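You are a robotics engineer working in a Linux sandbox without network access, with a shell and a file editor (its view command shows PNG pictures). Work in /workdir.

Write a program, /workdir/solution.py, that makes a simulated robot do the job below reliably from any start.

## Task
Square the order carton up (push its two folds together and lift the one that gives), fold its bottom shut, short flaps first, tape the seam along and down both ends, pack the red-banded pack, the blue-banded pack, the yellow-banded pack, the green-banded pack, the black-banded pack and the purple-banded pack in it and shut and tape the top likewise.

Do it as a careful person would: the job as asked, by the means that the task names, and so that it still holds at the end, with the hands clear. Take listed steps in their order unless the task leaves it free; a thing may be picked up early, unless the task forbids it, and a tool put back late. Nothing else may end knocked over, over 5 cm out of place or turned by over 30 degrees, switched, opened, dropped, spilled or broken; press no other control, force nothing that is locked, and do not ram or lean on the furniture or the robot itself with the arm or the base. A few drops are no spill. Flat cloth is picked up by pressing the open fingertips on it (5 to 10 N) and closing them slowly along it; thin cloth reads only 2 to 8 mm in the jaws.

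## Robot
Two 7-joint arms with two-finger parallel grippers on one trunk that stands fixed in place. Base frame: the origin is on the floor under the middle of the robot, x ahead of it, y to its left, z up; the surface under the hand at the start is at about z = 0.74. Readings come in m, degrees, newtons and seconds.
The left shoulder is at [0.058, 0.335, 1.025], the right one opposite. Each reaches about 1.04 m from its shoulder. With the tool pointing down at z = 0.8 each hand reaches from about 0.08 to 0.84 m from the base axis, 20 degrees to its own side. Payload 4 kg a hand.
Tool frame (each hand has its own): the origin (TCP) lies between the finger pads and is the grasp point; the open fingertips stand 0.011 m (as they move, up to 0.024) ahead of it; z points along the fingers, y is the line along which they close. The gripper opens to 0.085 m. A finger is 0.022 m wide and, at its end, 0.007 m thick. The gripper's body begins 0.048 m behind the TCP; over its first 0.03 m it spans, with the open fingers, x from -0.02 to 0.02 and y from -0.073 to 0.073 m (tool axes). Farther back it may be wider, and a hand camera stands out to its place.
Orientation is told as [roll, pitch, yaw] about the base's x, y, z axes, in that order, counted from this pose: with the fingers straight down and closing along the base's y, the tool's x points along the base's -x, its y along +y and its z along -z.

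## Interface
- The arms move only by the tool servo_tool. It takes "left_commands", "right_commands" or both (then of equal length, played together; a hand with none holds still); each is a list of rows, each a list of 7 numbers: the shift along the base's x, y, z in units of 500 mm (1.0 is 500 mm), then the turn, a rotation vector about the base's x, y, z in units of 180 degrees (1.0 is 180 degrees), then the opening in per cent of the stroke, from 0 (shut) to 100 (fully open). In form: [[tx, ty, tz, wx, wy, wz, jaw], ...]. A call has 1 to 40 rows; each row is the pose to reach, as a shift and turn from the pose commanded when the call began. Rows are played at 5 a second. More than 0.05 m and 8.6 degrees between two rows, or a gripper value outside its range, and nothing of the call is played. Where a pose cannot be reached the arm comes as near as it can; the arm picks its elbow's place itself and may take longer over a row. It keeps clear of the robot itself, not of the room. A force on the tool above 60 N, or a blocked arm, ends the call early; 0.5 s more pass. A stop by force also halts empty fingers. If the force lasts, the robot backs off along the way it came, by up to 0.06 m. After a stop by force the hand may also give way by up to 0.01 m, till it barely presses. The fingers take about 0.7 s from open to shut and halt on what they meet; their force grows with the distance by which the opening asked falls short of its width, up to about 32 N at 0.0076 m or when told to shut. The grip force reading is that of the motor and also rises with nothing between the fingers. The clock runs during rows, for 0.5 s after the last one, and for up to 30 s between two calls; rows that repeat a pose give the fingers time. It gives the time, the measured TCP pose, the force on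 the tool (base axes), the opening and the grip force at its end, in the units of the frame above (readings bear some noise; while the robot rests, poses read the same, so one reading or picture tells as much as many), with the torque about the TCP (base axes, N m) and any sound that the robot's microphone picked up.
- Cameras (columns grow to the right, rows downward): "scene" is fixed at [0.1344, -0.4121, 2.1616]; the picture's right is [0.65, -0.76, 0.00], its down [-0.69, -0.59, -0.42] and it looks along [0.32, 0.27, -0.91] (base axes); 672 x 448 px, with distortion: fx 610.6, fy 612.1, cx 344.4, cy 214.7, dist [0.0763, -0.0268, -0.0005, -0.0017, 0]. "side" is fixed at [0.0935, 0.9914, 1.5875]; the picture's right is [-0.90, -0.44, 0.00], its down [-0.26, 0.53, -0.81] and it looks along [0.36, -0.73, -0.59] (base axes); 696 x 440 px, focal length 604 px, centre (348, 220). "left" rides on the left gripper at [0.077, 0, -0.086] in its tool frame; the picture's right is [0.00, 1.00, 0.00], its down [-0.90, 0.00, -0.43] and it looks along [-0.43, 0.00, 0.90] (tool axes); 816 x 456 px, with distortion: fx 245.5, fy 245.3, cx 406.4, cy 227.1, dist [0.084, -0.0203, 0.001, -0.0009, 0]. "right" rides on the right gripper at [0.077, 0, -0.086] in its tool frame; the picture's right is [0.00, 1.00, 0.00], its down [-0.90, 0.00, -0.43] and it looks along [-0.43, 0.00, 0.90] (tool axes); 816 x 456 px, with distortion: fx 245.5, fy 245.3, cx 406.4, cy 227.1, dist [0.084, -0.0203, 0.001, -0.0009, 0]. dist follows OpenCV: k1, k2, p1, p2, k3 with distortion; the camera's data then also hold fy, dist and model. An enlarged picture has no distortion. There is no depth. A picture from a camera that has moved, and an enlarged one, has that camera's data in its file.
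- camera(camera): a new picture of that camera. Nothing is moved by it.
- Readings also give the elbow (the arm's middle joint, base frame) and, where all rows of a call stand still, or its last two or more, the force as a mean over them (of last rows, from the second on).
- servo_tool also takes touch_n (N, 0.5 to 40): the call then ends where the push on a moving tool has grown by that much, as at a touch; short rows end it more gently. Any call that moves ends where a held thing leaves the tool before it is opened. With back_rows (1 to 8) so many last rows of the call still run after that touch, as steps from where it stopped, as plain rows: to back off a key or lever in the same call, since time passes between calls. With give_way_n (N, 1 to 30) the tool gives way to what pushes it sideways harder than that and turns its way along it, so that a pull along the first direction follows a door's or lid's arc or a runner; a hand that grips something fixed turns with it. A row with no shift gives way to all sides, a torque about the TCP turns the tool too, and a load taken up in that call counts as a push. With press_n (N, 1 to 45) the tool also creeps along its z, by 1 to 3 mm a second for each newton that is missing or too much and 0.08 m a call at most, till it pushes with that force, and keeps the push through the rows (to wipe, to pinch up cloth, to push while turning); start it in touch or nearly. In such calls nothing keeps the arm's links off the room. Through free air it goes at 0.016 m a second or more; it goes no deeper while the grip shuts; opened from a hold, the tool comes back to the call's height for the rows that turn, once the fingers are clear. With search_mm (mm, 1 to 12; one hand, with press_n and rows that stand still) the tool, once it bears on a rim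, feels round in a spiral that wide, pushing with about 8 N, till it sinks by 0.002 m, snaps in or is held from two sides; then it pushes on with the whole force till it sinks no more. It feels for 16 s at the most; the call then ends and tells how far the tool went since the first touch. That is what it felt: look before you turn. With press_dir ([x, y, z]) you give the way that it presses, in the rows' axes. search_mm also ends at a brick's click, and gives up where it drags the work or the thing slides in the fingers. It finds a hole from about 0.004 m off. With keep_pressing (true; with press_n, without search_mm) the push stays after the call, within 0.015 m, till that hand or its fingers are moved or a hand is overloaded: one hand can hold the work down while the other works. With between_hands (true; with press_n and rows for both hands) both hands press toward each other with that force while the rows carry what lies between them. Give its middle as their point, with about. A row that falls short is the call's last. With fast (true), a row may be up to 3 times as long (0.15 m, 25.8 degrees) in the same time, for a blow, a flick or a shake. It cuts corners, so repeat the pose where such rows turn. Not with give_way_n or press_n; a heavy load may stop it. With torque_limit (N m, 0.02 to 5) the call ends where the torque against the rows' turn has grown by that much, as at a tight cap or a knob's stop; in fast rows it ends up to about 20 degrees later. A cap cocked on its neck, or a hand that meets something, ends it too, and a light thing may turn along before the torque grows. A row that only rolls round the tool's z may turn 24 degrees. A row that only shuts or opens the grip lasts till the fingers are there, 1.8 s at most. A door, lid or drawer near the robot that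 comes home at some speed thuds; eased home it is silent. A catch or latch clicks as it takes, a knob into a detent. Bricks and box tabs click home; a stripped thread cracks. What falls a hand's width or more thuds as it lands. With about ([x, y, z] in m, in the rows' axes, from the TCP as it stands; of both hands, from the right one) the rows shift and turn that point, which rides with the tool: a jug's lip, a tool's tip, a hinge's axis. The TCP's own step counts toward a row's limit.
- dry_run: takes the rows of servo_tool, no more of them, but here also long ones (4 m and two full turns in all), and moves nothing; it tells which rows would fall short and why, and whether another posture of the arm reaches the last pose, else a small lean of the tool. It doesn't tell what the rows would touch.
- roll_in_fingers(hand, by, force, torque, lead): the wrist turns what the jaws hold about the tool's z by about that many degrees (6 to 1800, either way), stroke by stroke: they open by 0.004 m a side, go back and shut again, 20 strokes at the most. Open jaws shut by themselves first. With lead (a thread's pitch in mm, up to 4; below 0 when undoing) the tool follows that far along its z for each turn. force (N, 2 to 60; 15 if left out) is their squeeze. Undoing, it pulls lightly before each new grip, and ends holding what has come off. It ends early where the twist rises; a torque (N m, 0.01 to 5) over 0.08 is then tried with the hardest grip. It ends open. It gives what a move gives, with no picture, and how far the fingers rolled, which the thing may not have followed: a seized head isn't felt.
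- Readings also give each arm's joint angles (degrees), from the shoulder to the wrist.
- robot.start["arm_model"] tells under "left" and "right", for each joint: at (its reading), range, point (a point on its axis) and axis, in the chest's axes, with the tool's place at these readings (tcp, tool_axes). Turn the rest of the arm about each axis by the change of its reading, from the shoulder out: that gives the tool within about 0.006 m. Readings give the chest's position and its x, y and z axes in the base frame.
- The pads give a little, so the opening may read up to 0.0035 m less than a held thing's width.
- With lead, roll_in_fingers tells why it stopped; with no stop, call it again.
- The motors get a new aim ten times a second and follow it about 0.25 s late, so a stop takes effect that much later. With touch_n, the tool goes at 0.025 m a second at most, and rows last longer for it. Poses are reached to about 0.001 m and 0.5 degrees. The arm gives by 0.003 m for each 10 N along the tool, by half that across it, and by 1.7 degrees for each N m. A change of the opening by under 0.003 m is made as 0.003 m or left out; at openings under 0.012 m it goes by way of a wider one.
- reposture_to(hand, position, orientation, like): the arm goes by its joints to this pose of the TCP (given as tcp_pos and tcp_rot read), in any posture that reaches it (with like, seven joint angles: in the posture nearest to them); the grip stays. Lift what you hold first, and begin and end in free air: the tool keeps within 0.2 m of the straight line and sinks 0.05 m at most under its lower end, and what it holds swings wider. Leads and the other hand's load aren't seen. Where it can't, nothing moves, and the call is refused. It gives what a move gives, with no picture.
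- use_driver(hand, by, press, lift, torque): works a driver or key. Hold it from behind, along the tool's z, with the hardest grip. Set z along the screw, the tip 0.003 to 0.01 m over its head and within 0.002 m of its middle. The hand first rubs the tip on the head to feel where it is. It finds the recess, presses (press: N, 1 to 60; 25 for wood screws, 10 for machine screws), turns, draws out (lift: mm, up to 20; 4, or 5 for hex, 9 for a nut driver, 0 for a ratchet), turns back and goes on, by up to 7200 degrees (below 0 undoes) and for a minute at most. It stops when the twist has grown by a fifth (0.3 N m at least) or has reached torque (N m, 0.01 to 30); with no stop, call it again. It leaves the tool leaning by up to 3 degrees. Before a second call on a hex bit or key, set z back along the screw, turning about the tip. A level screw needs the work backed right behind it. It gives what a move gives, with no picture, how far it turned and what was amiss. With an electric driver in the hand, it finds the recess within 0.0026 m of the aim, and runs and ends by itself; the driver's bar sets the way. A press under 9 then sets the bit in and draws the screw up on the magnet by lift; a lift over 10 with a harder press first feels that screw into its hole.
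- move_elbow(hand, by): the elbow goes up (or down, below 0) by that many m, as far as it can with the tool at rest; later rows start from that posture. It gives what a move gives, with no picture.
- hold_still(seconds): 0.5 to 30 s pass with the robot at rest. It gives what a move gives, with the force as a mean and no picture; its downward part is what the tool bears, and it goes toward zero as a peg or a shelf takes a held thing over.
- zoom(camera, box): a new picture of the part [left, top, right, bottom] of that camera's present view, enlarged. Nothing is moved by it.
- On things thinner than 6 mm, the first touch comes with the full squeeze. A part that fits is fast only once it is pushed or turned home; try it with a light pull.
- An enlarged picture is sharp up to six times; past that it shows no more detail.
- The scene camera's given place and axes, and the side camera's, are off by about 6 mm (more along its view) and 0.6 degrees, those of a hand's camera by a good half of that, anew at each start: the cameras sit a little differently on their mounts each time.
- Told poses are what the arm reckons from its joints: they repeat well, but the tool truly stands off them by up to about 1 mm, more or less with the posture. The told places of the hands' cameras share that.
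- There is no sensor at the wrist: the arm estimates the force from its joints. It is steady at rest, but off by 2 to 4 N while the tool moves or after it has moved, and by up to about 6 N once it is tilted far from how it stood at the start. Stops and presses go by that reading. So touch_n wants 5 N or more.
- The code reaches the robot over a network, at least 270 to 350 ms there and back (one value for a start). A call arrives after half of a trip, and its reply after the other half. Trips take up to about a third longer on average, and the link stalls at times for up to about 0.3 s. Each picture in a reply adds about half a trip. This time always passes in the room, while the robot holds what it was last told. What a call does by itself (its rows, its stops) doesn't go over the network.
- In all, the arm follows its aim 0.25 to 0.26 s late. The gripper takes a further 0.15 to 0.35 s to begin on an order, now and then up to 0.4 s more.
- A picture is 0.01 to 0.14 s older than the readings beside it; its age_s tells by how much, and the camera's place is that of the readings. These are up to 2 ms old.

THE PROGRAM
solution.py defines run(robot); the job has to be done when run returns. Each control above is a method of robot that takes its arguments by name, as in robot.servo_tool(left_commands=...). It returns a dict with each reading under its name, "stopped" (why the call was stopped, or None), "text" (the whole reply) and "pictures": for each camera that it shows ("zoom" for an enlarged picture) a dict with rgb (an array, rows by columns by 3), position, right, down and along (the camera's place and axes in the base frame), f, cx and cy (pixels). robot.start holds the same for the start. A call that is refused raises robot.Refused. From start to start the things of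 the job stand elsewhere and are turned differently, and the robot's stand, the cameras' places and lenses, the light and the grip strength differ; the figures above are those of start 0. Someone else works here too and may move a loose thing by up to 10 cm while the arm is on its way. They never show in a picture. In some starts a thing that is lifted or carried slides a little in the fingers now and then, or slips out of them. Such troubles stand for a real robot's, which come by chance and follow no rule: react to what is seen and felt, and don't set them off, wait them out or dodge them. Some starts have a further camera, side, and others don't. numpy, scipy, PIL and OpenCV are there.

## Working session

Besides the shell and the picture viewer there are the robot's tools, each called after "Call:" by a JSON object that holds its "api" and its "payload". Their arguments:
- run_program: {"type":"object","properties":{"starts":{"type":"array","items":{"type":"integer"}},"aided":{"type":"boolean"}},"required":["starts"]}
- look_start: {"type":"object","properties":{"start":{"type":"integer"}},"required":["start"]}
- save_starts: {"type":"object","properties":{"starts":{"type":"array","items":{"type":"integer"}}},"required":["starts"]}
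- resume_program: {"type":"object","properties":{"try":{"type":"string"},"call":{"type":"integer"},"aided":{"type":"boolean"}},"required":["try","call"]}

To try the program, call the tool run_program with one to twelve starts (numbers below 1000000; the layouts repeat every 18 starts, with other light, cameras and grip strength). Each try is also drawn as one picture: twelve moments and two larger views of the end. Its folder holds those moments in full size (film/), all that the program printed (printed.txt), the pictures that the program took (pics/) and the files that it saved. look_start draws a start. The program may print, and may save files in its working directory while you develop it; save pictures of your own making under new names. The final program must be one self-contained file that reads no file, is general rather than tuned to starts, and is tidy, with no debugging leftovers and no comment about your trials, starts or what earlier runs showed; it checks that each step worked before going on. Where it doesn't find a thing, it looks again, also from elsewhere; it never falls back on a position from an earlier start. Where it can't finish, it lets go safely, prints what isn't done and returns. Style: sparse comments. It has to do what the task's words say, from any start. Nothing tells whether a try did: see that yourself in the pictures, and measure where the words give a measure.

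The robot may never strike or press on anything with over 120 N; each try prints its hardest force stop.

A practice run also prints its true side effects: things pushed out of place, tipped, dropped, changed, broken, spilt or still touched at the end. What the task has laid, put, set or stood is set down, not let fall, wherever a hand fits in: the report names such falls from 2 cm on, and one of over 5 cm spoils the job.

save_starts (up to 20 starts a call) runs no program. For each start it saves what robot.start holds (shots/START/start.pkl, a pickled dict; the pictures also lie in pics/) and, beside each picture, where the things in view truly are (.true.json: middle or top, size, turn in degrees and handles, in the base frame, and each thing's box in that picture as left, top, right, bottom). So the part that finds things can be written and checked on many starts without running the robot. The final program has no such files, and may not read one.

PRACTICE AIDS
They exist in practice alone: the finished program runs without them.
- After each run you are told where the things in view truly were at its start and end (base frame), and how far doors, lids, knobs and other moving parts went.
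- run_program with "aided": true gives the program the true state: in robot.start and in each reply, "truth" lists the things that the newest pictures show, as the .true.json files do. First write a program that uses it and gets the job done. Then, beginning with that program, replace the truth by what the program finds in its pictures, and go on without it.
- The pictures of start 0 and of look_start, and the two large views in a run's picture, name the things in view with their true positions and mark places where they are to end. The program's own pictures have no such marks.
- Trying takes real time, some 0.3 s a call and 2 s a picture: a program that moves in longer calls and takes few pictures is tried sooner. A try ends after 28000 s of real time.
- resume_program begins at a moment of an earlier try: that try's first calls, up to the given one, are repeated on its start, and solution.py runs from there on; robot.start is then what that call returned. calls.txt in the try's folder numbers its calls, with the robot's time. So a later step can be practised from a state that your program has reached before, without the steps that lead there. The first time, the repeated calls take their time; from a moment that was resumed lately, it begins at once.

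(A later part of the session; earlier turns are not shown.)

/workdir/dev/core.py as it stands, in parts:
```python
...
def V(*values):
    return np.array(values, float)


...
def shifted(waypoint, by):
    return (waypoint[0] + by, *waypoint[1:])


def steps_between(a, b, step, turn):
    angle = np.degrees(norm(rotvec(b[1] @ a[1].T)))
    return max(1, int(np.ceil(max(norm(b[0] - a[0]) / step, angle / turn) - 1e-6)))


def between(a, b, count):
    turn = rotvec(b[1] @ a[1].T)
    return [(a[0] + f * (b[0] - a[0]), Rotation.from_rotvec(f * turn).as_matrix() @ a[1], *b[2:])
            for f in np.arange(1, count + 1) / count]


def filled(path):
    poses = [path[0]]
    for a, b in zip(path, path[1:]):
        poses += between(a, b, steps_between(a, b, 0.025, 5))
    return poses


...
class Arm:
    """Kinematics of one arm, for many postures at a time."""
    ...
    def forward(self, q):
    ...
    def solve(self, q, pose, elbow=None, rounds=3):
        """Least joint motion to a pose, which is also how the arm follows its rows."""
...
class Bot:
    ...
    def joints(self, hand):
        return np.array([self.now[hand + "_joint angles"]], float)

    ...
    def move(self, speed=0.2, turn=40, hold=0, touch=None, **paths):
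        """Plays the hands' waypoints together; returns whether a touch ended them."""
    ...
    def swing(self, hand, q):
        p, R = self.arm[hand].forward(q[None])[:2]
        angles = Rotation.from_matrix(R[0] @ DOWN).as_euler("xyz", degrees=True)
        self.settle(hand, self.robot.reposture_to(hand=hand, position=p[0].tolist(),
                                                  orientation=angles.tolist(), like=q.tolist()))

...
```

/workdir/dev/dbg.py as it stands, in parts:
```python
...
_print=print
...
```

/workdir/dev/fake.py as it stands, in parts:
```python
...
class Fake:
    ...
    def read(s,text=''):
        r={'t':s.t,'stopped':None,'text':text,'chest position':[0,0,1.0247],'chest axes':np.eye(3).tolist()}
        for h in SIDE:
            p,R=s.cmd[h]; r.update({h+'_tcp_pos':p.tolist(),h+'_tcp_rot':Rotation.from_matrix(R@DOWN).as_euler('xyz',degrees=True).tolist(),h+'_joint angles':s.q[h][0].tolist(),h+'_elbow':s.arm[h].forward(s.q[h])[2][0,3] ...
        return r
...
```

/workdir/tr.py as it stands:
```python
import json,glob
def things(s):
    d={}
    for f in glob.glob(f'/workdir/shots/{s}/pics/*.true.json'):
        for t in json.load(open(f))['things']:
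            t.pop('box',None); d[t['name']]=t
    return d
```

```bash
cd /workdir && cat dev/dbg.py; cat lg off; cat dev/sh.py dev/ed.py dev/fake.py; ls runs | tail -15; ls shots
```

```text
# ---- dev only
import json, sys
from PIL import Image
np.set_printoptions(precision=4, suppress=True, linewidth=200)
AM={'left': {'at': [-17.77, 29.33, -52.24, 82.73, 23.1, 79.15, 144.84], 'range': [[-175.0, 175.0], [-126.0, 126.0], [-175.0, 175.0], [2.0, 145.0], [-175.0, 175.0], [-117.0, 117.0], [-175.0, 175.0]], 'point': [[0.06, 0.33, -0.1284], [0.0584, 0.3351, 0.0], [0.1545, 0.3726, 0.1834], [0.2497, 0.399, 0.3693], [0.414, 0.276, 0.3327], [0.4989, 0.2158, 0.3129], [0.4988, 0.2153, 0.1454]], 'axis': [[0.0, 0.0, -1.0], [-0.3052, 0.9523, 0.0], [0.4664, 0.1495, 0.8718], [0.4694, 0.7935, -0.3872], [0.8027, -0.5662, -0.1873], [0.5761, 0.8174, -0.002], [-0.0003, -0.0022, -1.0]], 'slides': [False, False, False, False, False, False, False], 'tcp': [0.4987, 0.215, 0.0034], 'tool_axes': [[-1.0, 0.0004, 0.0003], [0.0004, 1.0, -0.0022], [-0.0003, -0.0022, -1.0]]}, 'right': {'at': [-28.53, 33.15, -68.18, 84.94, 30.73, 82.55, 139.75], 'range': [[-175.0, 175.0], [-126.0, 126.0], [-175.0, 175.0], [2.0, 145.0], [-175.0, 175.0], [-117.0, 117.0], [-175.0, 175.0]], 'point': [[0.06, -0.33, -0.1284], [0.0574, -0.3347, 0.0], [0.1555, -0.3953, 0.1761], [0.2533, -0.4458, 0.3555], [0.4078, -0.3077, 0.3319], [0.4878, -0.2396, 0.3183], [0.4877, -0.2392, 0.1508]], 'axis': [[0.0, 0.0, 1.0], [0.4777, 0.8785, 0.0], [-0.4805, 0.2612, -0.8372], [-0.5053, 0.6978, 0.5077], [-0.7564, -0.6413, 0.1286], [-0.6466, 0.7628, 0.0012], [-0.0001, -0.0017, 1.0]], 'slides': [False, False, False, False, False, False, False], 'tcp': [0.4877, -0.239, 0.0088], 'tool_axes': [[-1.0, -0.0007, -0.0001], [-0.0007, 1.0, 0.0017], [0.0001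, 0.0017, -1.0]]}}
class Wrap:
    def __init__(s, robot):
        s.r=robot; s.truth={}; s.Refused=robot.Refused; s.n=0; s.log=[]; s.qq=None
        st=dict(robot.start); s.take(st)
        if 'left_tcp_pos' not in st: st.update(s.hold_still(seconds=0.5))
        s.resumed=st['t']>0.1
        if 'arm_model' not in st or s.resumed: st['arm_model']=AM
        s.start=st
    def take(s,r):
        for t in r.get('truth',[]) or []:
            k=t['name']; o=s.truth.get(k); s.truth[k]=t
            if o and ('pack' in k or 'gun' in k or k=='order carton') and norm(V(*o['centre'])-t['centre'])>0.012 and (t['centre'][2]<0.9 or k=='order carton'): log('    moved #%d'%(s.n+1),k[:8],t['centre'],t.get('yaw'),t.get('tilt'))
        for p in (r.get('pictures') or {}).values(): s.pic=p
        return r
    def __getattr__(s,k):
        def f(**a):
            try: r=s.take(getattr(s.r,k)(**a)); s.n+=1
            except s.Refused as e: log('  refused',k,str(e)[:150]); raise
            if 'left_tcp_pos' in r:
                ex=[l[:130] for l in r['text'].split('\n') if not l.startswith(('t:','left_','right_','chest','truth','stops so','hardest','heard: rip')) and 'joints allow' not in l and l.strip()]
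                if ex and k!='hold_still': log('  #%d %s'%(s.n,k[:5]),*[e.split('; the comm')[0] for e in ex])
                if k=='move_elbow': log('  elbow',a['hand'],round(a['by'],3),np.round(r[a['hand']+'_joint angles']).astype(int))
                if k=='reposture_to': log('  swing',a['hand'],np.round(r[a['hand']+'_joint angles']).astype(int),'off',int(abs(V(*a['like'])-r[a['hand']+'_joint angles']).max()))
                s.qq={h:r[h+'_joint angles'] for h in SIDE}
            s.log.append(s.qq); json.dump(s.log,open('joints.json','w'))
            return r
        return f
    def where(s):
        import traceback; f=traceback.extract_stack()[-3]; return '%s:%d'%(f.name,f.lineno)
def setup(robot):
    w=Wrap(robot)
    if 'left' not in w.start.get('pictures',{}) or 'right' not in w.start['pictures']: w.start['pictures']={h:{'rgb':np.full((2,2,3),200)} for h in SIDE}
    j=Job(w); b=j.bot
    if w.resumed:
        b.aim={h:(*b.pose(h),min(100,b.width(h)/0.00085) if b.now[h+'_gripper_force']<8 else 0) for h in SIDE}
    return j
LOG=[]
def log(*a):
    LOG.append(' '.join(map(str,a))); open('log.txt','a').write(LOG[-1]+'\n')
def show(b,tag,hands=SIDE,view=None):
    if isinstance(tag,Exception):
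        import traceback; log('TROUBLE',str(tag)[:200],' '.join('%s:%d'%(f.name,f.lineno) for f in traceback.extract_tb(tag.__traceback__)[1:5])); tag='at'; pic(b,'scene','t%03d'%(b.robot.n+1))
    if view: J.view(view)
    log(tag,'#%d'%b.robot.n,b.heard.replace('heard: ',''),*[f"| {h[0]} {np.round(b.pose(h)[0]*1000).astype(int)} F{b.force(h)} w{b.width(h)*1000:.0f}" for h in hands])
def savepic(p,name):
    Image.fromarray(p['rgb']).save(name+'.png')
    json.dump({a:(b.tolist() if hasattr(b,'tolist') else b) for a,b in p.items() if a!='rgb'},open(name+'.json','w'))
def pic(b,cam,name): savepic(b.robot.camera(camera=cam)['pictures'][cam],name)
def zoom_at(b,cam,P,half,name):
    c=b.robot.camera(camera=cam)['pictures'][cam]; d=P-c['position']; z=d@c['along']; u=V(c['cx']+c['f']*(d@c['right'])/z,c['cy']+c['f']*(d@c['down'])/z); r=c['f']*half/z
    H,W=c['rgb'].shape[:2]
    savepic(b.robot.zoom(camera=cam,box=[int(v) for v in (max(0,u[0]-r*1.5),max(0,u[1]-r),min(W,u[0]+r*1.5),min(H,u[1]+r))])['pictures']['zoom'],name)
def state(b,tag='',new=True):
    if new: return
    T=b.robot.truth; c=T.get('order carton',{})
    log('  C',tag,'#%d'%b.robot.n,T.get('order carton inside',{}).get('top'),c.get('yaw'),c.get('tilt'),' '.join(''.join(w[0] for w in k.split()[2:])+'=%.0f'%v['now'] for k,v in sorted(T.items()) if 'now' in v and 'carton' in k and abs(v['now'])>0.6 and not k.endswith(('back wall','right wall'))))
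def why(b,hand,path):
    A=b.arm[hand]; q=A.postures(path[0]); out=[]
    ms=[b.foresee(hand,q,path[:k])[0].max() for k in range(1,len(path)+1)]; bad=[k for k,m in enumerate(ms) if m<3]; out.append('bad %d/%d'%(bad[0],len(ms)) if bad else 'path %d'%ms[-1])
    if bad: return out[0]
    for way in free_ways(b.aim[hand],path[0],SIDE[hand])[:2]:
        q=b.joints(hand); w={}
        for i,pose in enumerate(filled([b.aim[hand]]+way)):
            q2,miss=A.solve(q,pose)
            for k,v in zip(['slack','jump','miss','wall','mast','other','table']+list('ABCDEFGHIJK'),[A.slack(q2)[0],40-abs(q2-q).max(),50-2e4*miss[0],*b.room(hand,q2)[:,0]]):
                if v<w.get(k,(10,))[0]: w[k]=(int(v),i)+((q2[0].round().astype(int).tolist(),) if k=='slack' else ())
            q=q2
        out.append('| %s of %d then %d'%(w,i,b.foresee(hand,q,path)[0][0]))
    return ' '.join(out)
_reach=Bot.reach
def reach(b,hand,path,*a,**k):
    try: return _reach(b,hand,path,*a,**k)
    except Trouble as e:
        if str(e).endswith('no clear way'): raise Trouble('%s at %s: %s'%(e,b.robot.where(),why(b,hand,path if isinstance(path,list) else [path]))) from None
        raise
Bot.reach=reach
import pickle,base64
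_view=Job.view
def view(j,hand):
    v=_view(j,hand); w=j.bot.robot; b=j.bot
    Image.fromarray(w.pic['rgb']).save('v%03d.png'%w.n)
    pickle.dump(dict(pic={k:x for k,x in w.pic.items() if k!='rgb'},hand=hand,fix=j.fix[hand],gain=j.gain[hand],jaw=b.width(hand)/0.00085,truth=w.truth,pose=b.pose(hand),carton=j.carton and vars(j.carton),by=sys._getframe(1).f_code.co_name+' '+sys._getframe(2).f_code.co_name),open('v%03d.pkl'%w.n,'wb'))
    if hand=='left' and b.load['right'] and 'red tape gun' in w.truth:
        p,R=b.pose('right'); g=w.truth['red tape gun']; log('   gun',(1000*R.T@(V(*g['handles'][0])-p)).round(),g['tilt'])
    if b.load[hand]:
        p,R=b.pose(hand)
        for k,t in w.truth.items():
            if 'pack' in k and norm(V(*t['centre'])-p)<0.06: log('   held #%d'%w.n,k[:5],(1000*R.T@(V(*t['centre'])-p)).round(),t['tilt'])
    return v
_locate=locate
def locate(view,outline,near,spread,*a,**k):
    f=_locate(view,outline,near,spread,*a,**k); T=W.truth if W else {}; fr=sys._getframe(1); who=fr.f_code.co_name; t=None
    try:
        if who in('locate_loose','confirm'): nm=fr.f_locals['name']; who=who[0]+':'+nm.split()['pack' not in nm and 'flat' not in nm]
        else: nm=''
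        if 'gun' in nm: g=T['red tape gun']; t=V(*g['handles'][0]),g['yaw'],360
        if 'pack' in nm: g=T[nm.replace(' ','-banded ')]; t=V(*g['centre']),g['yaw']-90,360
        if 'flat' in nm: g=T['order carton']; t=V(*g['centre'])+rot(Z,g['yaw'])@X*0.09,g['yaw']+90,180
        if who in('locate','hold_shut'): g=T['order carton']; t=(V(*g['centre'])+T['order carton back wall']['centre'])/2,g['yaw']+90,180
    except KeyError: pass
    if not any(x.name in('survey',) for x in __import__('traceback').extract_stack()):
        log('   see #%d'%W.n,who.replace('locate_',''),f.place[:2].round(3),'%.0f/%.1f (%d)'%(f.yaw,f.skew,100*f.score),*(('err',(1000*(f.place-t[0])[:2]).round(1),'%.1f'%wrap(f.yaw-t[1],t[2])) if t else ()))
        if who in('hold_shut',) and T: state(W.bot,new=False)
    return f
W=None; STATE=None; STOP=99
def dump(j,i):
    d={k:(vars(v) if isinstance(v,Carton) else tuple(v) if isinstance(v,Fit) else {a:tuple(x) if isinstance(x,Fit) else x for a,x in v.items()} if isinstance(v,dict) else v) for k,v in vars(j).items() if k not in('bot','faults','carton_view')}
    open('state%d.txt'%i,'w').write(base64.b64encode(pickle.dumps((i,j.bot.robot.n,j.bot.wall,j.bot.robot.start['arm_model'],d),2)).decode())
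def restore(j):
    i,j.bot.robot.n,j.bot.wall,am,d=pickle.loads(base64.b64decode(STATE))
    st=j.bot.now; j.bot.arm={h:Arm(am[h],V(*st['chest position']),np.array(st['chest axes'])) for h in SIDE}
    for k,v in d.items():
        if k=='carton' and v: c=Carton((0,0),0,0); vars(c).update(v); v=c
        elif k=='leaflet': v=Leaflet(*v)
        elif k=='seen': v={a:Fit(*x) for a,x in v.items()}
        elif isinstance(v,tuple) and len(v)==4: v=Fit(*v)
        setattr(j,k,v)
    j.bot.things=[t for t in (j.leaflet,j.carton) if t]
    if 9<i<15: j.find_carton()
    return i
def exp(j,first):
    marks=[]
    try:
        for i,(name,step) in list(enumerate(j.steps()))[first:STOP]:
            if i: dump(j,i)
            marks.append('%d@%d'%(i,j.bot.robot.n)); log('== %d %s #%d t%.0f'%(i,name,j.bot.robot.n,j.bot.now['t']))
            if not j.attempt(step): log('GAVE UP'); _print('GAVE UP',name); return
            if i==0: log('   wall %.3f'%j.bot.wall,'spot',j.spot[:2],'scores',*[int(100*f.score) for f in (j.leaflet,*j.seen.values())])
        dump(j,i+1); log('END')
    finally: _print(marks[-1],'troubles',sum(l.startswith('TROUBLE') for l in LOG))
_print=print
def run(robot):
    global W,J,print
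    print=lambda *a:None
    Job.view=view; J=j=setup(robot); W=j.bot.robot; W.bot=j.bot
    exp(j,restore(j) if STATE else 0)
#!/bin/bash
# lg RUN [grep -v pattern]
for d in /workdir/runs/$1*; do echo "--- ${d##*/}"; grep -v "^  elbow\|^  swing\|${2:-zzzz}" $d/log.txt | sed 's/  */ /g; s/stopped in row/row/; s/the held thing left the tool/LEFT/' | cut -c1-${W:-130}; done
#!/bin/bash
cd /workdir; export OMP_NUM_THREADS=1 OPENBLAS_NUM_THREADS=1; printf '%s\n' "$@" | xargs -P2 -n1 python3 dev/offall.py
for f in ('core','see','steps'): exec(compile(open(f'/workdir/dev/{f}.py').read(),f'/workdir/dev/{f}.py','exec'))
import pickle,sys,json,glob
sys.path.insert(0,'/workdir')
from tr import things
from PIL import Image
np.set_printoptions(precision=3,suppress=True,linewidth=200)
def shot(s): return pickle.load(open(f'/workdir/shots/{s}/start.pkl','rb'))
def tile(ims,cols,name='m'):
    ims=[np.nan_to_num(i).clip(0,255).astype(np.uint8) for i in ims]; ims=[np.dstack([i]*3) if i.ndim==2 else i for i in ims]
    h=max(i.shape[0] for i in ims); w=max(i.shape[1] for i in ims); W=np.zeros((h*-(-len(ims)//cols),w*cols,3),np.uint8)
    for k,i in enumerate(ims): W[k//cols*h:k//cols*h+i.shape[0],k%cols*w:k%cols*w+i.shape[1]]=i
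    Image.fromarray(W).save(f'/workdir/pics/{name}.png')
def loadpic(f):
    d=json.load(open(f[:-4]+'.json')); d['rgb']=np.array(Image.open(f).convert('RGB')); return d
def vload(run,n):
    f=glob.glob(f'/workdir/runs/{run}*')[0]+'/v%03d'%n; d=pickle.load(open(f+'.pkl','rb')); p=dict(d['pic']); p['rgb']=np.array(Image.open(f+'.png').convert('RGB'))
    v=View(p,d['fix'],d['gain']).without_fingers(d['jaw']); v.raw=p['rgb']; v.d=d; v.T=d['truth']
    v.c=None
    if d['carton']: v.c=Carton((0,0),0,0); vars(v.c).update(d['carton'])
    return v
def true_carton(v):
    g=v.T['order carton']; m=(V(*g['centre'])+v.T['order carton back wall']['centre'])/2
    return v.c.moved(m,v.c.yaw+wrap(g['yaw']+90-v.c.yaw,180))
def draw(im,v,P,col,r=1):
    for u in v.project(np.asarray(P).reshape(-1,3)):
        if np.isfinite(u).all(): cv2.circle(im,tuple(int(round(x)) for x in u),r,col,-1)
    return im
def sub(f,a,b,new):
    f='/workdir/dev/%s.py'%f; s=open(f).read(); i=s.index(a); j=s.index(b,i) if b else len(s); open(f,'w').write(s[:i]+new+s[j:])
def rep(f,old,new):
    f='/workdir/dev/%s.py'%f; s=open(f).read(); assert s.count(old)==1,(old,s.count(old)); open(f,'w').write(s.replace(old,new))
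# offline kinematic robot
for f in ('core','see','steps','job','dbg'): exec(compile(open(f'/workdir/dev/{f}.py').read(),f'/workdir/dev/{f}.py','exec'))
def show(*a,**k): pass
state=pic=zoom_at=show
import traceback
class Fake:
    class Refused(Exception): pass
    def __init__(s,q=None,verbose=False):
        s.arm={h:Arm(AM[h],V(0,0,1.0247),np.eye(3)) for h in SIDE}; s.q={h:np.array([(q or {}).get(h,AM[h]['at'])],float) for h in SIDE}
        s.cmd={h:tuple(x[0] for x in s.arm[h].forward(s.q[h])[:2]) for h in SIDE}; s.jaw={h:100 for h in SIDE}; s.t=0; s.swings=[]; s.verbose=verbose
        s.n=0; s.worst={}; s.start=s.read(); s.start['arm_model']=AM; s.bot=None; s.n=0; s.start['right_elbow']=[0.25,-0.446,1.38]
    def read(s,text=''):
        r={'t':s.t,'stopped':None,'text':text,'chest position':[0,0,1.0247],'chest axes':np.eye(3).tolist()}
        for h in SIDE:
            p,R=s.cmd[h]; r.update({h+'_tcp_pos':p.tolist(),h+'_tcp_rot':Rotation.from_matrix(R@DOWN).as_euler('xyz',degrees=True).tolist(),h+'_joint angles':s.q[h][0].tolist(),h+'_elbow':s.arm[h].forward(s.q[h])[2][0,3].tolist(),h+'_ft_force':[0,SIDE[h]*10*s.n,0],h+'_torque':[0,0,0],h+'_gripper_width':max(0.022,s.jaw[h]*0.00085),h+'_gripper_force':20})
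        return r
    def where(s):
        f=[x for x in traceback.extract_stack() if 'steps.py' in x.filename or 'job.py' in x.filename and x.name not in ('look',) or x.name=='exp']; return '%s:%d'%(f[-1].name,f[-1].lineno) if f else '?'
    def note(s,k,v,x=''):
        if v<s.worst.get(k,(1e9,))[0]: s.worst[k]=(round(float(v)),s.where()+x)
    def check(s):
        B={h:s.arm[h].balls(s.q[h],s.bot.load[h] if s.bot else []) for h in SIDE}
        D=norm(B['left'][0][0][:,None]-B['right'][0][0])-B['left'][1][:,None]-B['right'][1]
        s.note('hands',1000*D.min(),' %d-%d'%np.unravel_index(D.argmin(),D.shape)); s.note('y',1000*(B['right'][0][0][:,1]-B['right'][1]).min())
        for h in SIDE:
            s.note('lim',s.arm[h].slack(s.q[h])[0]); s.note('mast',1000*(norm(B[h][0][0][:,:2]-MAST)-0.04-B[h][1]).min())
    def servo_tool(s,**a):
        s.n+=1; c0=dict(s.cmd); H=[h for h in SIDE if h+'_commands' in a]
        for i in range(len(a[H[0]+'_commands'])):
            for h in H:
                r=V(*a[h+'_commands'][i]); pose=(c0[h][0]+0.5*r[:3],Rotation.from_rotvec(np.pi*r[3:6]).as_matrix()@c0[h][1])
                assert norm(pose[0]-s.cmd[h][0])<0.0501 and np.degrees(norm(rotvec(pose[1]@s.cmd[h][1].T)))<8.6
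                s.q[h],e=s.arm[h].solve(s.q[h],pose,rounds=4); s.cmd[h]=pose; s.jaw[h]=r[6]
                if e[0]>0.003 or s.arm[h].slack(s.q[h])[0]<0: raise Trouble('FAKE %s limit at %s q=%s miss %.3f p=%s'%(h,s.where(),s.q[h][0].round(),e[0],pose[0]))
            s.t+=0.2; s.check()
        s.t+=0.9
        return s.read()
    def reposture_to(s,hand,position,orientation,like):
        s.n+=1; q0=s.q[hand]; s.cmd[hand]=(V(*position),Rotation.from_euler('xyz',orientation,degrees=True).as_matrix()@DOWN)
        for f in np.linspace(0,1,10): s.q[hand]=q0+f*(np.array([like])-q0); s.check()
        s.swings.append(hand[0]+':'+s.where()); s.t+=7
        return s.read()
    def move_elbow(s,hand,by):
        s.n+=1; A=s.arm[hand]; z0=A.forward(s.q[hand])[2][0,3,2]; s.swings.append(hand[0]+'e:'+s.where()); s.t+=3
        for _ in range(200):
            S,E,W=A.forward(s.q[hand])[2][0,1::2]; c=[S+rot(W-S,a)@(E-S) for a in (1,-1)]; e=max(c,key=lambda e:e[2]*by)
            if abs(E[2]-z0)>=abs(by)-0.005 or (e[2]-E[2])*by<=0: break
            s.q[hand]=A.solve(s.q[hand],s.cmd[hand],e)[0]
        s.check(); return s.read()
    def hold_still(s,seconds): return s.read()
def fake(q=None):
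    f=Fake(q); f.bot=Bot(f); f.bot.wall=-0.55; return f.bot

def resumed(run,call):
    import glob
    L=json.load(open(glob.glob(f'/workdir/runs/{run}*')[0]+'/joints.json')); N=len(open(glob.glob(f'/workdir/runs/{run}*')[0]+'/calls.txt').read().strip().split('\n'))
    return fake(L[call-N-1])
def begun(s):
    import pickle
    d=pickle.load(open(f'/workdir/shots/{s}/start.pkl','rb')); return fake({h:d[h+'_joint angles'] for h in SIDE})
def swing_of(A,q):
    S,E,W=A.forward(np.atleast_2d(q))[2][:,1::2].transpose(1,0,2); u=unit(W-S); up=unit(Z-u*u[:,2:]); e=E-S
    return np.degrees(np.arctan2((e*np.cross(up,u)).sum(1),(e*up).sum(1))),E
_r2=Bot.reach
def _reach2(b,hand,*paths,**kw):
    path=paths[0] if isinstance(paths[0],list) else [paths[0]]
    import os
    b.robot.verbose=bool(os.environ.get('V')) and any(x.name in os.environ['V'].split() for x in traceback.extract_stack()); n0=len(b.robot.swings)
    if b.robot.verbose:
        A=b.arm[hand]; q=A.postures(path[0]); q=q[q[:,1]>0]; m,e=b.foresee(hand,q,path); s=swing_of(A,q)[0]
        _pp(hand[0],b.robot.where(),*['%s '%k+' '.join('%d:%d'%(s[i].round(),m[i]) for i in np.argsort(s) if m[i]>5 and round(s[i]/10)%2==0 and q[i,5]*g>0) for k,g in (('+',1),('-',-1))])
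    _r2(b,hand,*paths,**kw)
    if b.robot.verbose: _pp('     ->',[x.split(':')[0] for x in b.robot.swings[n0:]],b.joints(hand)[0].round().astype(int),b.foresee(hand,b.joints(hand),path)[1][0].round().astype(int))
_pp=print
Bot.reach=_reach2

import pickle
def layout(s):
    """offline job with truth-free fake perception"""
    d=pickle.load(open('/workdir/dev/layouts.pkl','rb'))[s]; b=begun(s); b.robot.start['pictures']={h:{'rgb':np.full((2,2,3),200)} for h in SIDE}
    j=Job(b.robot); b.robot.bot=j.bot; G=globals(); Job.view=lambda j,h:type('N',(),{'within':lambda *a:None})()
    G['table_edges']=lambda v:d['edges']; G['mount_errors']=lambda v:j.fix
    G['locate']=lambda v,o,near,sp,yaws,**k: Fit(*d['leaflet']) if o is leaflet_outline else Fit(near,np.mean(yaws),0,1)
    G['locate_roller']=lambda *a:Fit(V(0.004,0,0),-3,0,1); G['taped']=lambda *a:True; G['slide_of']=lambda *a:Fit(0*X,0,0,1); Carton.in_place=lambda *a:True
    G['locate_packed']=lambda c,v,slot:Fit(c.top+layer_of(c,slot)[2]*j.sides[slot]*float(__import__('os').environ.get('LYING',0.06)),heading(layer_of(c,slot)[1]),0,1)
    G['locate_loose']=lambda n,*a:j.seen.get(n) or Fit(*d[n.split()['gun' in n]])._replace(score=1)
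    G['HANDLE_WIDTHS']=G['PACK_WIDTHS']=(0,1)
    def require(c,m):
        if not c and 'do not hold' not in m: raise Trouble(m)
    G['require']=require
    return j
061_start25
061_start36
062_start36
063_start110
063_start111
063_start113
063_start114
063_start116
063_start117
063_start118
063_start119
063_start120
063_start121
063_start122
063_start123
0
1
10
11
12
13
14
15
16
17
2
3
4
5
6
7
8
9
```

```bash
cd /workdir && for s in 110 111 113 119 121 123 117 120; do echo "--- $s $(grep -m1 '   wall' runs/063_start$s/log.txt | cut -c1-40)"; sed -n '/^== 7 /,/^== 8 /p' runs/063_start$s/log.txt | grep -v "moved #" | sed 's/  */ /g' | cut -c1-150; done
```

```text
--- 110    wall -0.610 spot [0.585 0.03 ] scores
== 7 stand it upright #146 t486
 see #148 locate [0.585 0.026] 86/0.0 (71) err [-44.4 -2.1] -89.3
 #150 servo the right upper arm leant on something, up to 19 N stopped in row 17 (right hand): the arm was blocked
TROUBLE stopped in row 17 (right hand): the arm was blocked stand_upright:1283 turn:1266 quarter_turn:928 reach:1659
at #151 | l [588 174 949] F[ 5.7 -2.3 2.5] w51 | r [ 561 -107 1000] F[-4.4 0. -0.2] w51
 #152 servo the right upper arm leant on something, up to 12 N
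 #153 servo the right upper arm leant on something, up to 12 N
 #154 servo the right upper arm leant on something, up to 12 N
 #155 servo the right upper arm leant on something, up to 18 N
 see #159 locate [0.584 0.027] 85/0.0 (74) err [-44.6 -1.3] -89.7
 elbow left 0.058 [-50 72 -51 115 -89 43 89]
 elbow right 0.014 [ 35 35 -15 45 16 94 -45]
 elbow right 0.046 [-19 23 -22 115 -86 52 50]
squeeze 8.5 #170 | l [588 144 908] F[5.6 6.3 2.3] w52 | r [576 -89 909] F[-4.2 -8.3 -1.3] w52
turned #171 | l [650 140 873] F[2.2 3.3 0.9] w52 | r [632 -92 874] F[-2.2 -5.9 0.5] w52
 elbow right -0.071 [-31 60 -54 82 -10 45 -89]
 see #176 locate [0.586 0.028] 85/2.4 (63) err [-0.4 -1.4] 0.8
== 8 line it up #176 t571
--- 111    wall -0.660 spot [0.585 0.03 ] scores
== 7 stand it upright #144 t478
 see #146 locate [0.587 0.031] 84/0.0 (70) err [-42.8 3.1] 89.2
 elbow left 0.021 [-41 12 -48 95 9 77 -8]
 elbow left 0.078 [-50 72 -51 113 -85 43 84]
 #151 servo the right upper arm leant on something, up to 36 N stopped in row 16 (right hand): the arm was blocked
TROUBLE stopped in row 16 (right hand): the arm was blocked stand_upright:1283 turn:1266 quarter_turn:928 reach:1659
at #152 | l [594 177 949] F[-2.2 -3.1 2.6] w51 | r [ 553 -95 1031] F[-2.2 0.4 -2.7] w51
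 #153 servo the right upper arm leant on something, up to 38 N
 #154 servo the right upper arm leant on something, up to 20 N
 #155 servo the right upper arm leant on something, up to 18 N
 #156 servo the right upper arm leant on something, up to 19 N
 see #160 locate [0.587 0.028] 87/0.0 (68) err [-42.8 0.2] -88.4
 elbow left 0.069 [-47 69 -45 117 -94 48 91]
 elbow right 0.016 [ 32 36 -23 44 21 95 -47]
squeeze 7.6 #169 | l [588 144 908] F[-2.5 4.3 3.6] w52 | r [582 -88 908] F[-1.7 -7.8 1.1] w52
turned #170 | l [651 140 873] F[-2.1 3.6 0.5] w51 | r [632 -91 872] F[ 0.8 -6.2 -2.5] w51
 see #174 locate [0.584 0.03 ] 85/1.8 (79) err [-1.7 0.6] 0.1
== 8 line it up #174 t563
--- 113    wall -0.515 spot [0.585 0.03 ] scores
== 7 stand it upright #143 t474
 see #145 locate [0.587 0.026] 86/0.0 (69) err [-43.4 -1.1] -88.7
 #147 servo the right upper arm leant on something, up to 28 N stopped in row 17 (right hand): the arm was blocked (upper arm on something outside)
TROUBLE stopped in row 17 (right hand): the arm was blocked (upper arm on something outside) stand_upright:1283 turn:1266 quarter_turn:928 reach:1659
at #148 | l [589 173 949] F[ 0.8 3.4 -0.4] w51 | r [ 571 -112 976] F[-0.4 2.4 -2.6] w51
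 swing right [ 41 34 0 45 6 93 -40] off 1
 see #157 locate [0.587 0.027] 86/0.0 (70) err [-43. -0.9] -89.1
 elbow left 0.058 [-50 73 -51 116 -90 42 89]
 elbow right 0.008 [-13 22 -13 114 -86 56 49]
 elbow right 0.009 [-17 57 -8 110 -95 82 78]
squeeze 7.3 #170 | l [590 144 908] F[0.7 9.8 0.6] w52 | r [580 -89 909] F[-0.9 -6.4 -1.6] w52
turned #171 | l [650 140 874] F[-0.4 10.1 2.6] w52 | r [632 -91 874] F[-0.6 -5. 0.1] w52
 swing right [-43 15 -61 94 14 78 -20] off 3
 see #176 locate [0.584 0.029] 84/1.9 (71) err [-1.2 -1.1] 0.4
== 8 line it up #176 t562
--- 119    wall -0.650 spot [0.585 0.03 ] scores
== 7 stand it upright #144 t495
 see #146 locate [0.587 0.032] 84/0.0 (74) err [-42.7 4.3] 89.1
 #148 servo the right upper arm leant on something, up to 74 N stopped in row 17 (right hand): the arm was blocked (upper arm on something outside)
TROUBLE stopped in row 17 (right hand): the arm was blocked (upper arm on something outside) stand_upright:1283 turn:1266 quarter_turn:928 reach:1659
at #149 | l [595 179 948] F[-3. -4.3 -0.1] w51 | r [ 562 -101 986] F[ 0.8 1.3 -1.4] w51
 see #157 locate [0.585 0.029] 86/0.0 (72) err [-44.6 1.8] -88.6
 elbow left 0.069 [-48 69 -46 117 -93 48 91]
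 elbow right 0.015 [ 34 36 -17 43 17 95 -45]
 #164 servo the right upper arm leant on something, up to 24 N stopped in row 13 (right hand): the arm was blocked
TROUBLE stopped in row 13 (right hand): the arm was blocked stand_upright:1283 turn:1266 quarter_turn:928 reach:1659
at #165 | l [588 177 948] F[-3.6 -4.2 1.9] w51 | r [ 565 -106 1000] F[-0.2 1. -0.7] w51
 see #173 locate [0.586 0.032] 84/0.0 (75) err [-43.8 4.6] 88.7
 elbow right 0.015 [ 34 36 -19 44 19 94 -46]
 elbow right 0.064 [-34 26 -44 115 -83 40 49]
squeeze 7.4 #182 | l [593 148 908] F[-2.2 4.9 -0.7] w52 | r [575 -83 908] F[-1.9 -6.9 0.9] w52
turned #183 | l [651 141 873] F[-1.7 4.7 -0.5] w52 | r [631 -91 873] F[-0.7 -3.6 -3.5] w52
 see #187 locate [0.584 0.029] 85/2.0 (75) err [-1.2 -0.3] -0.4
== 8 line it up #187 t611
--- 121    wall -0.510 spot [0.585 0.03 ] scores
== 7 stand it upright #153 t505
 see #155 locate [0.583 0.028] 86/0.0 (71) err [-44.8 -0.9] -88.5
 swing left [ 57 14 73 97 -13 79 19] off 1
 elbow left 0.015 [ -12 56 7 119 -107 94 84]
 #161 servo the right upper arm leant on something, up to 20 N stopped in row 13 (right hand): the arm was blocked (upper arm on something outside)
TROUBLE stopped in row 13 (right hand): the arm was blocked (upper arm on something outside) stand_upright:1283 turn:1266 quarter_turn:928 reach:1659
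at #162 | l [585 174 949] F[ 2.6 3.7 -1.1] w51 | r [ 568 -110 973] F[ 1.2 -2.2 -0.5] w51
 #163 servo the right upper arm leant on something, up to 10 N
 #164 servo the right upper arm leant on something, up to 11 N
 #165 servo the right upper arm leant on something, up to 10 N
 #166 servo the right upper arm leant on something, up to 17 N
 swing left [-33 10 -37 95 6 77 -6] off 4
 see #171 locate [0.583 0.028] 87/0.0 (70) err [-44.7 -0.5] -88.5
 elbow left 0.055 [-53 42 -45 122 -80 38 68]
 swing right [ 42 34 2 46 6 93 -40] off 0
 #180 servo the right upper arm leant on something, up to 39 N stopped in row 9 (right hand): the arm was blocked (upper arm on something outside)
TROUBLE stopped in row 9 (right hand): the arm was blocked (upper arm on something outside) stand_upright:1283 turn:1266 quarter_turn:928 reach:1659
at #181 | l [585 175 950] F[ 0.9 2.6 -1.3] w51 | r [ 568 -108 977] F[ 1.1 -3.5 -0.9] w51
 swing right [-41 16 -60 94 14 78 -21] off 3
 see #190 locate [0.583 0.028] 86/0.0 (69) err [-44.8 -0.9] -88.7
 swing right [ 42 34 2 46 5 93 -40] off 0
 #194 servo the right upper arm leant on something, up to 22 N stopped in row 13 (right hand): the arm was blocked
TROUBLE stopped in row 13 (right hand): the arm was blocked stand_upright:1283 turn:1266 quarter_turn:928 reach:1659
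at #195 | l [586 175 948] F[2.9 5. 0.9] w51 | r [ 566 -108 987] F[ 0.3 -4.1 -0.8] w51
 #196 servo the right upper arm leant on something, up to 12 N
 #197 servo the right upper arm leant on something, up to 12 N
 #198 servo the right upper arm leant on something, up to 12 N
 #199 servo the right upper arm leant on something, up to 20 N
 see #203 locate [0.583 0.028] 86/0.0 (70) err [-45.1 -0.7] -88.8
 swing right [ 41 34 0 45 6 94 -40] off 1
 elbow right 0.01 [-14 22 -14 114 -86 56 49]
 elbow right 0.009 [-16 57 -6 110 -95 84 78]
squeeze 8.6 #218 | l [584 144 908] F[ 0.3 13.6 0. ] w52 | r [577 -88 908] F[ -2. -10.5 -0.9] w52
turned #219 | l [651 141 874] F[ 3.3 9.1 -1.1] w51 | r [630 -91 873] F[ -1.8 -10. 0.5] w50
 swing right [-42 15 -61 94 14 78 -21] off 3
 see #224 locate [0.589 0.027] 85/-1.0 (34) err [ 0.3 -1.5] 0.3
 see #226 locate [0.59 0.026] 86/1.5 (44) err [ 1.3 -2.6] 0.6
 elbow left -0.019 [ 21 36 -48 34 37 109 -46]
 see #230 locate [0.589 0.027] 85/2.3 (57) err [ 0.5 -1.7] 0.2
== 8 line it up #230 t716
--- 123    wall -0.650 spot [0.585 0.03 ] scores
== 7 stand it upright #191 t608
 see #193 locate [0.586 0.031] 84/0.0 (76) err [-43.3 3.9] 89.0
 elbow left 0.027 [-34 11 -39 95 7 77 -6]
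 elbow left 0.111 [-49 71 -49 113 -86 45 84]
 #199 servo the right upper arm leant on something, up to 19 N stopped in row 17 (right hand): the arm was blocked
TROUBLE stopped in row 17 (right hand): the arm was blocked stand_upright:1283 turn:1266 quarter_turn:928 reach:1659
at #200 | l [595 179 948] F[-0.2 6.9 3.6] w51 | r [ 559 -103 999] F[ 2.6 0.5 -0.4] w51
 #201 servo the right upper arm leant on something, up to 8 N
 #202 servo the right upper arm leant on something, up to 9 N
 #203 servo the right upper arm leant on something, up to 9 N
 #204 servo the right upper arm leant on something, up to 13 N
 see #208 locate [0.587 0.031] 84/0.0 (77) err [-42.2 3.5] 89.2
 elbow right 0.014 [ 31 36 -26 44 23 95 -48]
 elbow right 0.008 [ 34 36 -18 44 18 95 -46]
 #213 servo the right upper arm leant on something, up to 35 N stopped in row 12 (right hand): the arm was blocked (upper arm on something outside)
TROUBLE stopped in row 12 (right hand): the arm was blocked (upper arm on something outside) stand_upright:1283 turn:1266 quarter_turn:928 reach:1659
at #214 | l [596 177 949] F[-0.9 8.4 2.8] w51 | r [ 554 -95 1031] F[ 1.3 -0.8 -0.5] w51
 #215 servo the right upper arm leant on something, up to 16 N
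 #216 servo the right upper arm leant on something, up to 7 N
 #217 servo the right upper arm leant on something, up to 7 N
 #218 servo the right upper arm leant on something, up to 9 N
 see #222 locate [0.587 0.031] 84/0.0 (75) err [-42.1 3.5] 89.2
 elbow left 0.092 [-52 75 -54 113 -83 38 83]
 elbow right 0.015 [ 31 37 -26 44 23 96 -48]
 elbow right 0.008 [ 36 35 -13 44 14 94 -44]
squeeze 8.3 #230 | l [594 148 908] F[ 0.4 16.3 4.5] w52 | r [577 -84 908] F[ 0.7 -7.6 2.6] w52
turned #231 | l [651 142 873] F[-0.5 10.5 2.6] w52 | r [631 -91 873] F[ 1.6 -6.1 -0.9] w52
 elbow right -0.082 [-32 62 -58 82 -5 45 -93]
 see #236 locate [0.584 0.029] 85/0.1 (77) err [-0.8 -1.7] -0.2
== 8 line it up #236 t735
--- 117    wall -0.600 spot [0.585 0.03 ] scores
== 7 stand it upright #137 t470
 see #139 locate [0.584 0.029] 84/0.0 (74) err [-46.2 2.1] 89.0
squeeze 10.5 #143 | l [590 146 908] F[-1.8 7.2 -3.2] w52 | r [573 -87 908] F[-5.1 -9.3 1.2] w52
turned #144 | l [651 142 873] F[-1.6 5. -1. ] w51 | r [632 -91 873] F[-2.3 -6.3 -0.7] w52
 elbow right -0.074 [-31 61 -55 82 -8 45 -91]
 see #149 locate [0.586 0.03 ] 84/1.6 (68) err [-0.4 -0.4] -0.5
== 8 line it up #149 t512
--- 120    wall -0.560 spot [0.585 0.03 ] scores
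== 7 stand it upright #145 t489
 see #147 locate [0.585 0.03 ] 85/0.0 (73) err [-45. 2.1] 89.8
 elbow left 0.027 [-34 10 -38 95 6 77 -6]
 elbow left 0.107 [-50 72 -50 114 -87 43 86]
 elbow right 0.018 [-24 59 -20 112 -94 72 81]
squeeze 7.6 #159 | l [590 147 908] F[-1.5 11.8 0.6] w52 | r [576 -86 909] F[ -2.7 -11.4 6. ] w52
turned #160 | l [650 141 874] F[-2.6 6.6 1.7] w52 | r [632 -91 874] F[ 0.1 -7.3 2.9] w52
 elbow right -0.049 [-27 56 -45 83 -22 47 -81]
 see #165 locate [0.586 0.03 ] 84/2.3 (77) err [-0. -1.9] 0.2
== 8 line it up #165 t546
```

```bash
cd /workdir && ls runs/063_start121 | grep -v "^v[0-9]" | tr '\n' ' '; sed -n '205,220p' runs/063_start121/calls.txt | cut -c1-200; cat dev/e1.py
```

```text
calls.txt film film.png joints.json log.txt pics printed.txt solution.py state1.txt state10.txt state11.txt state12.txt state13.txt state14.txt state15.txt state16.txt state17.txt state18.txt state19.txt state2.txt state3.txt state4.txt state5.txt state6.txt state7.txt state8.txt state9.txt t162.json t162.png t181.json t181.png t195.json t195.png 205 653.7 s reposture_to
206 655.4 s servo_tool
207 657.2 s servo_tool
208 659.0 s servo_tool
209 661.4 s move_elbow
210 663.1 s servo_tool
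211 664.4 s servo_tool
212 665.6 s servo_tool
213 667.3 s servo_tool
214 670.0 s servo_tool
215 671.4 s move_elbow
216 672.4 s servo_tool
217 674.5 s servo_tool
218 677.4 s servo_tool
219 683.8 s servo_tool
220 687.8 s servo_tool
exec(open('dev/sh.py').read())
import base64
r='121'
i,n,wall,am,d=pickle.loads(base64.b64decode(open(f'runs/063_start{r}/state7.txt').read()))
A=Arm(am['right'],V(0,0,1.0247),np.eye(3)); J=json.load(open(f'runs/063_start{r}/joints.json')); C=open(f'runs/063_start{r}/calls.txt').read().split('\n')
def P(k):
    q=np.array([J[k-1]['right']]); p,R,pts,_=A.forward(q); return (p[0],R[0],60)
for k in list(range(178,183))+list(range(205,216)):
    q=np.array([J[k-2]['right']]); t=np.array([J[k-1]['right']])
    if abs(q-t).max()<1: continue
    for p in filled([P(k-1),P(k)]): q=A.solve(q,p)[0]
    print(k,C[k-1].split()[1],C[k-1].split()[3][:5],t[0],P(k)[0],'d',(t-q)[0].round(1),'ey %.3f'%A.forward(t)[2][0,3,1])
```

```bash
cd /workdir && cat > dev/e2.py <<'EOF'
exec(open('dev/sh.py').read())
import base64
for r,ks in (('119',(148,164,177,178,179,180)),('111',(151,)),('110',(150,)),('117',(141,))):
    i,n,wall,am,d=pickle.loads(base64.b64decode(open(f'runs/063_start{r}/state7.txt').read()))
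    A=Arm(am['right'],V(0,0,1.0247),np.eye(3)); J=json.load(open(f'runs/063_start{r}/joints.json')); C=open(f'runs/063_start{r}/calls.txt').read().split('\n')
    def P(k):
        q=np.array([J[k-1]['right']]); p,R,pts,_=A.forward(q); return (p[0],R[0],60)
    for k in ks:
        q0=q=np.array([J[k-2]['right']]); t=np.array([J[k-1]['right']])
        for p in filled([P(k-1),P(k)]): q=A.solve(q,p)[0]
        print(r,k,C[k-1].split()[3][:5],q0[0],'->',t[0],P(k)[0],'d',(t-q)[0].round(0),'ey %.3f %.3f'%(A.forward(t)[2][0,3,1],A.forward(q)[2][0,3,1]))
EOF
python3 dev/e2.py
```

```text
119 148 servo [ 36.1  35.6 -13.4  43.3  15.   94.6 -44.6] -> [-47.8  71.6 -64.7 115.4 -80.3  26.4  77.7] [ 0.562 -0.101  0.985] d [  3.  -8.  10.   0. -12.  12.   8.] ey -0.630 -0.656
119 164 servo [ 14.9  18.  -22.5  69.8  -0.5  67.9 -40. ] -> [-49.4  70.5 -68.7 113.2 -67.3  23.2  62.3] [ 0.566 -0.106  1.   ] d [ -7.  12. -17.  -0.  15. -18.  -9.] ey -0.636 -0.574
119 177 servo [ 14.2  17.5 -24.3  70.5   1.3  67.6 -42. ] -> [-15.8  11.6 -36.4  97.6 -36.1  41.2  -8.4] [ 0.527 -0.042  1.138] d [-3.  1. -4. -0.  2. -1. -1.] ey -0.358 -0.353
119 178 servo [-15.8  11.6 -36.4  97.6 -36.1  41.2  -8.4] -> [-48.9  41.7 -73.5 115.  -63.3  18.1  36.2] [ 0.54  -0.078  1.08 ] d [-10.  13. -22.  -0.  17. -17. -12.] ey -0.544 -0.462
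119 179 move_ [-48.9  41.7 -73.5 115.  -63.3  18.1  36.2] -> [-34.   26.3 -43.7 115.3 -83.1  40.3  48.6] [ 0.541 -0.078  1.08 ] d [ 15. -15.  30.   0. -20.  22.  13.] ey -0.438 -0.544
119 180 servo [-34.   26.3 -43.7 115.3 -83.1  40.3  48.6] -> [-35.4  65.1 -36.8 113.  -89.6  57.1  83.8] [ 0.57  -0.113  0.948] d [ 1. -1.  2.  0. -1.  2.  0.] ey -0.556 -0.565
111 151 servo [ 34.9  35.9 -15.9  43.   16.4  94.9 -45. ] -> [-51.2  67.7 -78.4 117.2 -68.9  10.8  60. ] [ 0.554 -0.096  1.03 ] d [-1.  3. -3. -0.  6. -4. -5.] ey -0.638 -0.629
110 150 servo [ 36.8  34.1 -10.3  45.9  12.9  92.8 -43.3] -> [-43.8  59.3 -53.6 115.1 -83.5  39.   73.6] [ 0.561 -0.107  1.   ] d [ 0. -1.  1.  0. -0.  1.  0.] ey -0.584 -0.588
117 141 servo [ 39.   33.9  -5.   45.5   9.6  92.8 -41.8] -> [-26.6  59.9 -22.4 113.4 -93.7  70.4  83.1] [ 0.568 -0.117  0.948] d [ 15. -10.  23.   1.  -9.  22.   0.] ey -0.498 -0.594
```

```bash
cd /workdir && cat > dev/x.py <<'EOF'
def exp(j,first):
    global JOINT_STEP
    b=j.bot; A=b.arm['right']
    q0=V(-15.8,11.6,-36.4,97.6,-36.1,41.2,-8.4); q1=V(-48.9,41.7,-73.5,115.,-63.3,18.1,36.2)
    p,R=A.forward(q1[None])[:2]; goal=(p[0],R[0],60)
    b.move(left=shifted(b.aim['left'],0.2*Y))
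    JOINT_STEP=999
    for turn in (42,40,30,20,10,5):
        b.swing('right',q0); q=b.joints('right'); qs=[q[0]]
        n=steps_between(b.aim['right'],goal,0.04,turn/5)
        for w in between(b.aim['right'],goal,n): q=A.solve(q,w)[0]; qs.append(q[0])
        t0=b.now['t']
        b.move(0.2,turn,right=goal)
        _print(turn,n,'%.1fs'%(b.now['t']-t0),qs[0].round(),'maxstep',abs(np.diff(qs,axis=0)).max(0).round(),'d',(b.joints('right')-q)[0].round(),'ey',b.now['right_elbow'][1])
EOF
./mk2 -
```

```text
(no output)
```

Call:
{"api": "run_program", "payload": {"starts": [119], "aided": true}}

```text
start 119: the program ran to its end; ended at 46 s after 13 calls; force stops 0; side effects: none; picture: runs/064_start119/film.png
truly, at the start (base frame, m): order carton middle [0.594, 0.034, 0.742], turned -79.0 degrees; red-banded pack middle [0.499, 0.304, 0.765], turned 5.0 degrees; order carton inside top [0.533, 0.023, 0.833], turned -79.0 degrees; blue-banded pack middle [0.592, 0.276, 0.765], turned 0.0 degrees; yellow-banded pack middle [0.677, 0.276, 0.765], turned 0.0 degrees; green-banded pack middle [0.769, 0.236, 0.765], turned -4.0 degrees; black-banded pack middle [0.578, -0.506, 0.765], turned 116.0 degrees; purple-banded pack middle [0.814, -0.524, 0.765], turned 80.0 degrees; order carton back bottom flap middle [0.515, -0.164, 0.752], turned to 0.0 degrees (shut 90.0, open 0.0); order carton left bottom flap middle [0.482, 0.034, 0.749], turned to 0.0 degrees (shut 90.0, open 0.0); order carton left wall middle [0.59, 0.054, 0.749], turned to 2.0 degrees (shut 90.0, open 0.0); order carton front bottom flap middle [0.482, 0.013, 0.742], turned to 0.0 degrees (shut 90.0, open 0.0); order carton back wall middle [0.627, -0.143, 0.752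], turned to 178.0 degrees (shut 90.0, open 0.0); order carton left top flap middle [0.698, 0.074, 0.749], turned to 0.0 degrees (shut 90.0, open 0.0); order carton front top flap middle [0.706, 0.055, 0.742], turned to 0.0 degrees (shut 90.0, open 0.0); red tape gun middle [0.63, -0.341, 0.769], turned 4.0 degrees
truly, at the end (base frame, m): order carton middle [0.594, 0.034, 0.742], turned -79.0 degrees; red-banded pack middle [0.499, 0.304, 0.765], turned 5.0 degrees; order carton inside top [0.533, 0.023, 0.833], turned -79.0 degrees; blue-banded pack middle [0.592, 0.276, 0.765], turned 0.0 degrees; yellow-banded pack middle [0.677, 0.276, 0.765], turned 0.0 degrees; green-banded pack middle [0.769, 0.236, 0.765], turned -4.0 degrees; black-banded pack middle [0.578, -0.506, 0.765], turned 116.0 degrees; purple-banded pack middle [0.814, -0.524, 0.765], turned 80.0 degrees; green hose plug middle [0.525, 0.567, 0.748], turned -180.0 degrees; order carton back bottom flap middle [0.515, -0.164, 0.752], turned to 0.0 degrees (shut 90.0, open 0.0); order carton back wall middle [0.627, -0.143, 0.752], turned to 178.0 degrees (shut 90.0, open 0.0); white hose plug middle [0.605, 0.562, 0.748], turned -180.0 degrees; order carton left bottom flap middle [0.482, 0.034, 0.749], turned to 0.0 degrees (shut 90.0, open 0.0); order carton front bottom flap middle [0.482, 0.013, 0.742], turned to 0.0 degrees (shut 90.0, open 0.0); order carton left wall middle [0.59, 0.054, 0.749], turned to 2.0 degrees (shut 90.0, open 0.0); yellow hose plug middle [0.485, 0.632, 0.748], turned -180.0 degrees
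truly, parts that move: order carton back bottom flap turns from 90 (shut) to 0 (open) degrees: 0 at the start, 0 to 0 on the way, 0 at the end; order carton left bottom flap turns from 90 (shut) to 0 (open) degrees: 0 at the start, 0 to 0 on the way, 0 at the end; order carton left wall turns from 90 (shut) to 0 (open) degrees: 2 at the start, 2 to 2 on the way, 2 at the end; order carton front bottom flap turns from 90 (shut) to 0 (open) degrees: 0 at the start, 0 to 0 on the way, 0 at the end; order carton back wall turns from 90 (shut) to 0 (open) degrees: 178 at the start, 178 to 178 on the way, 178 at the end; order carton left top flap turns from 90 (shut) to 0 (open) degrees: 0 at the start, 0 to 0 on the way, 0 at the end; order carton front top flap turns from 90 (shut) to 0 (open) degrees: 0 at the start, 0 to 0 on the way, 0 at the end
42 3 1.7s [-14.  11. -35.  98. -37.  42.  -8.] maxstep [ 9.  8.  5.  7. 17.  3. 19.] d [-11.  10. -21.  -0.  12. -16.  -7.] ey -0.5259
40 3 1.8s [-17.  12. -38.  97. -35.  41.  -9.] maxstep [10.  9.  6.  7. 17.  4. 19.] d [ -7.   8. -15.   0.   9. -12.  -5.] ey -0.526
30 4 1.7s [-17.  12. -38.  97. -35.  41.  -9.] maxstep [ 7.  7.  5.  6. 13.  3. 14.] d [ -9.  12. -19.  -0.  16. -16. -11.] ey -0.546
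20 6 2.1s [-18.  12. -38.  98. -36.  41.  -8.] maxstep [5. 5. 3. 4. 8. 2. 9.] d [ 3. -2.  5. -0. -1.  3.  0.] ey -0.456
10 12 3.3s [-14.  11. -34.  98. -37.  42.  -8.] maxstep [2. 2. 1. 2. 4. 1. 5.] d [-2.  1. -3. -0.  1. -2. -0.] ey -0.458
5 23 5.6s [-14.  11. -34.  97. -37.  42.  -8.] maxstep [1. 1. 1. 1. 2. 1. 3.] d [-2.  2. -3. -0.  1. -2. -0.] ey -0.459
```

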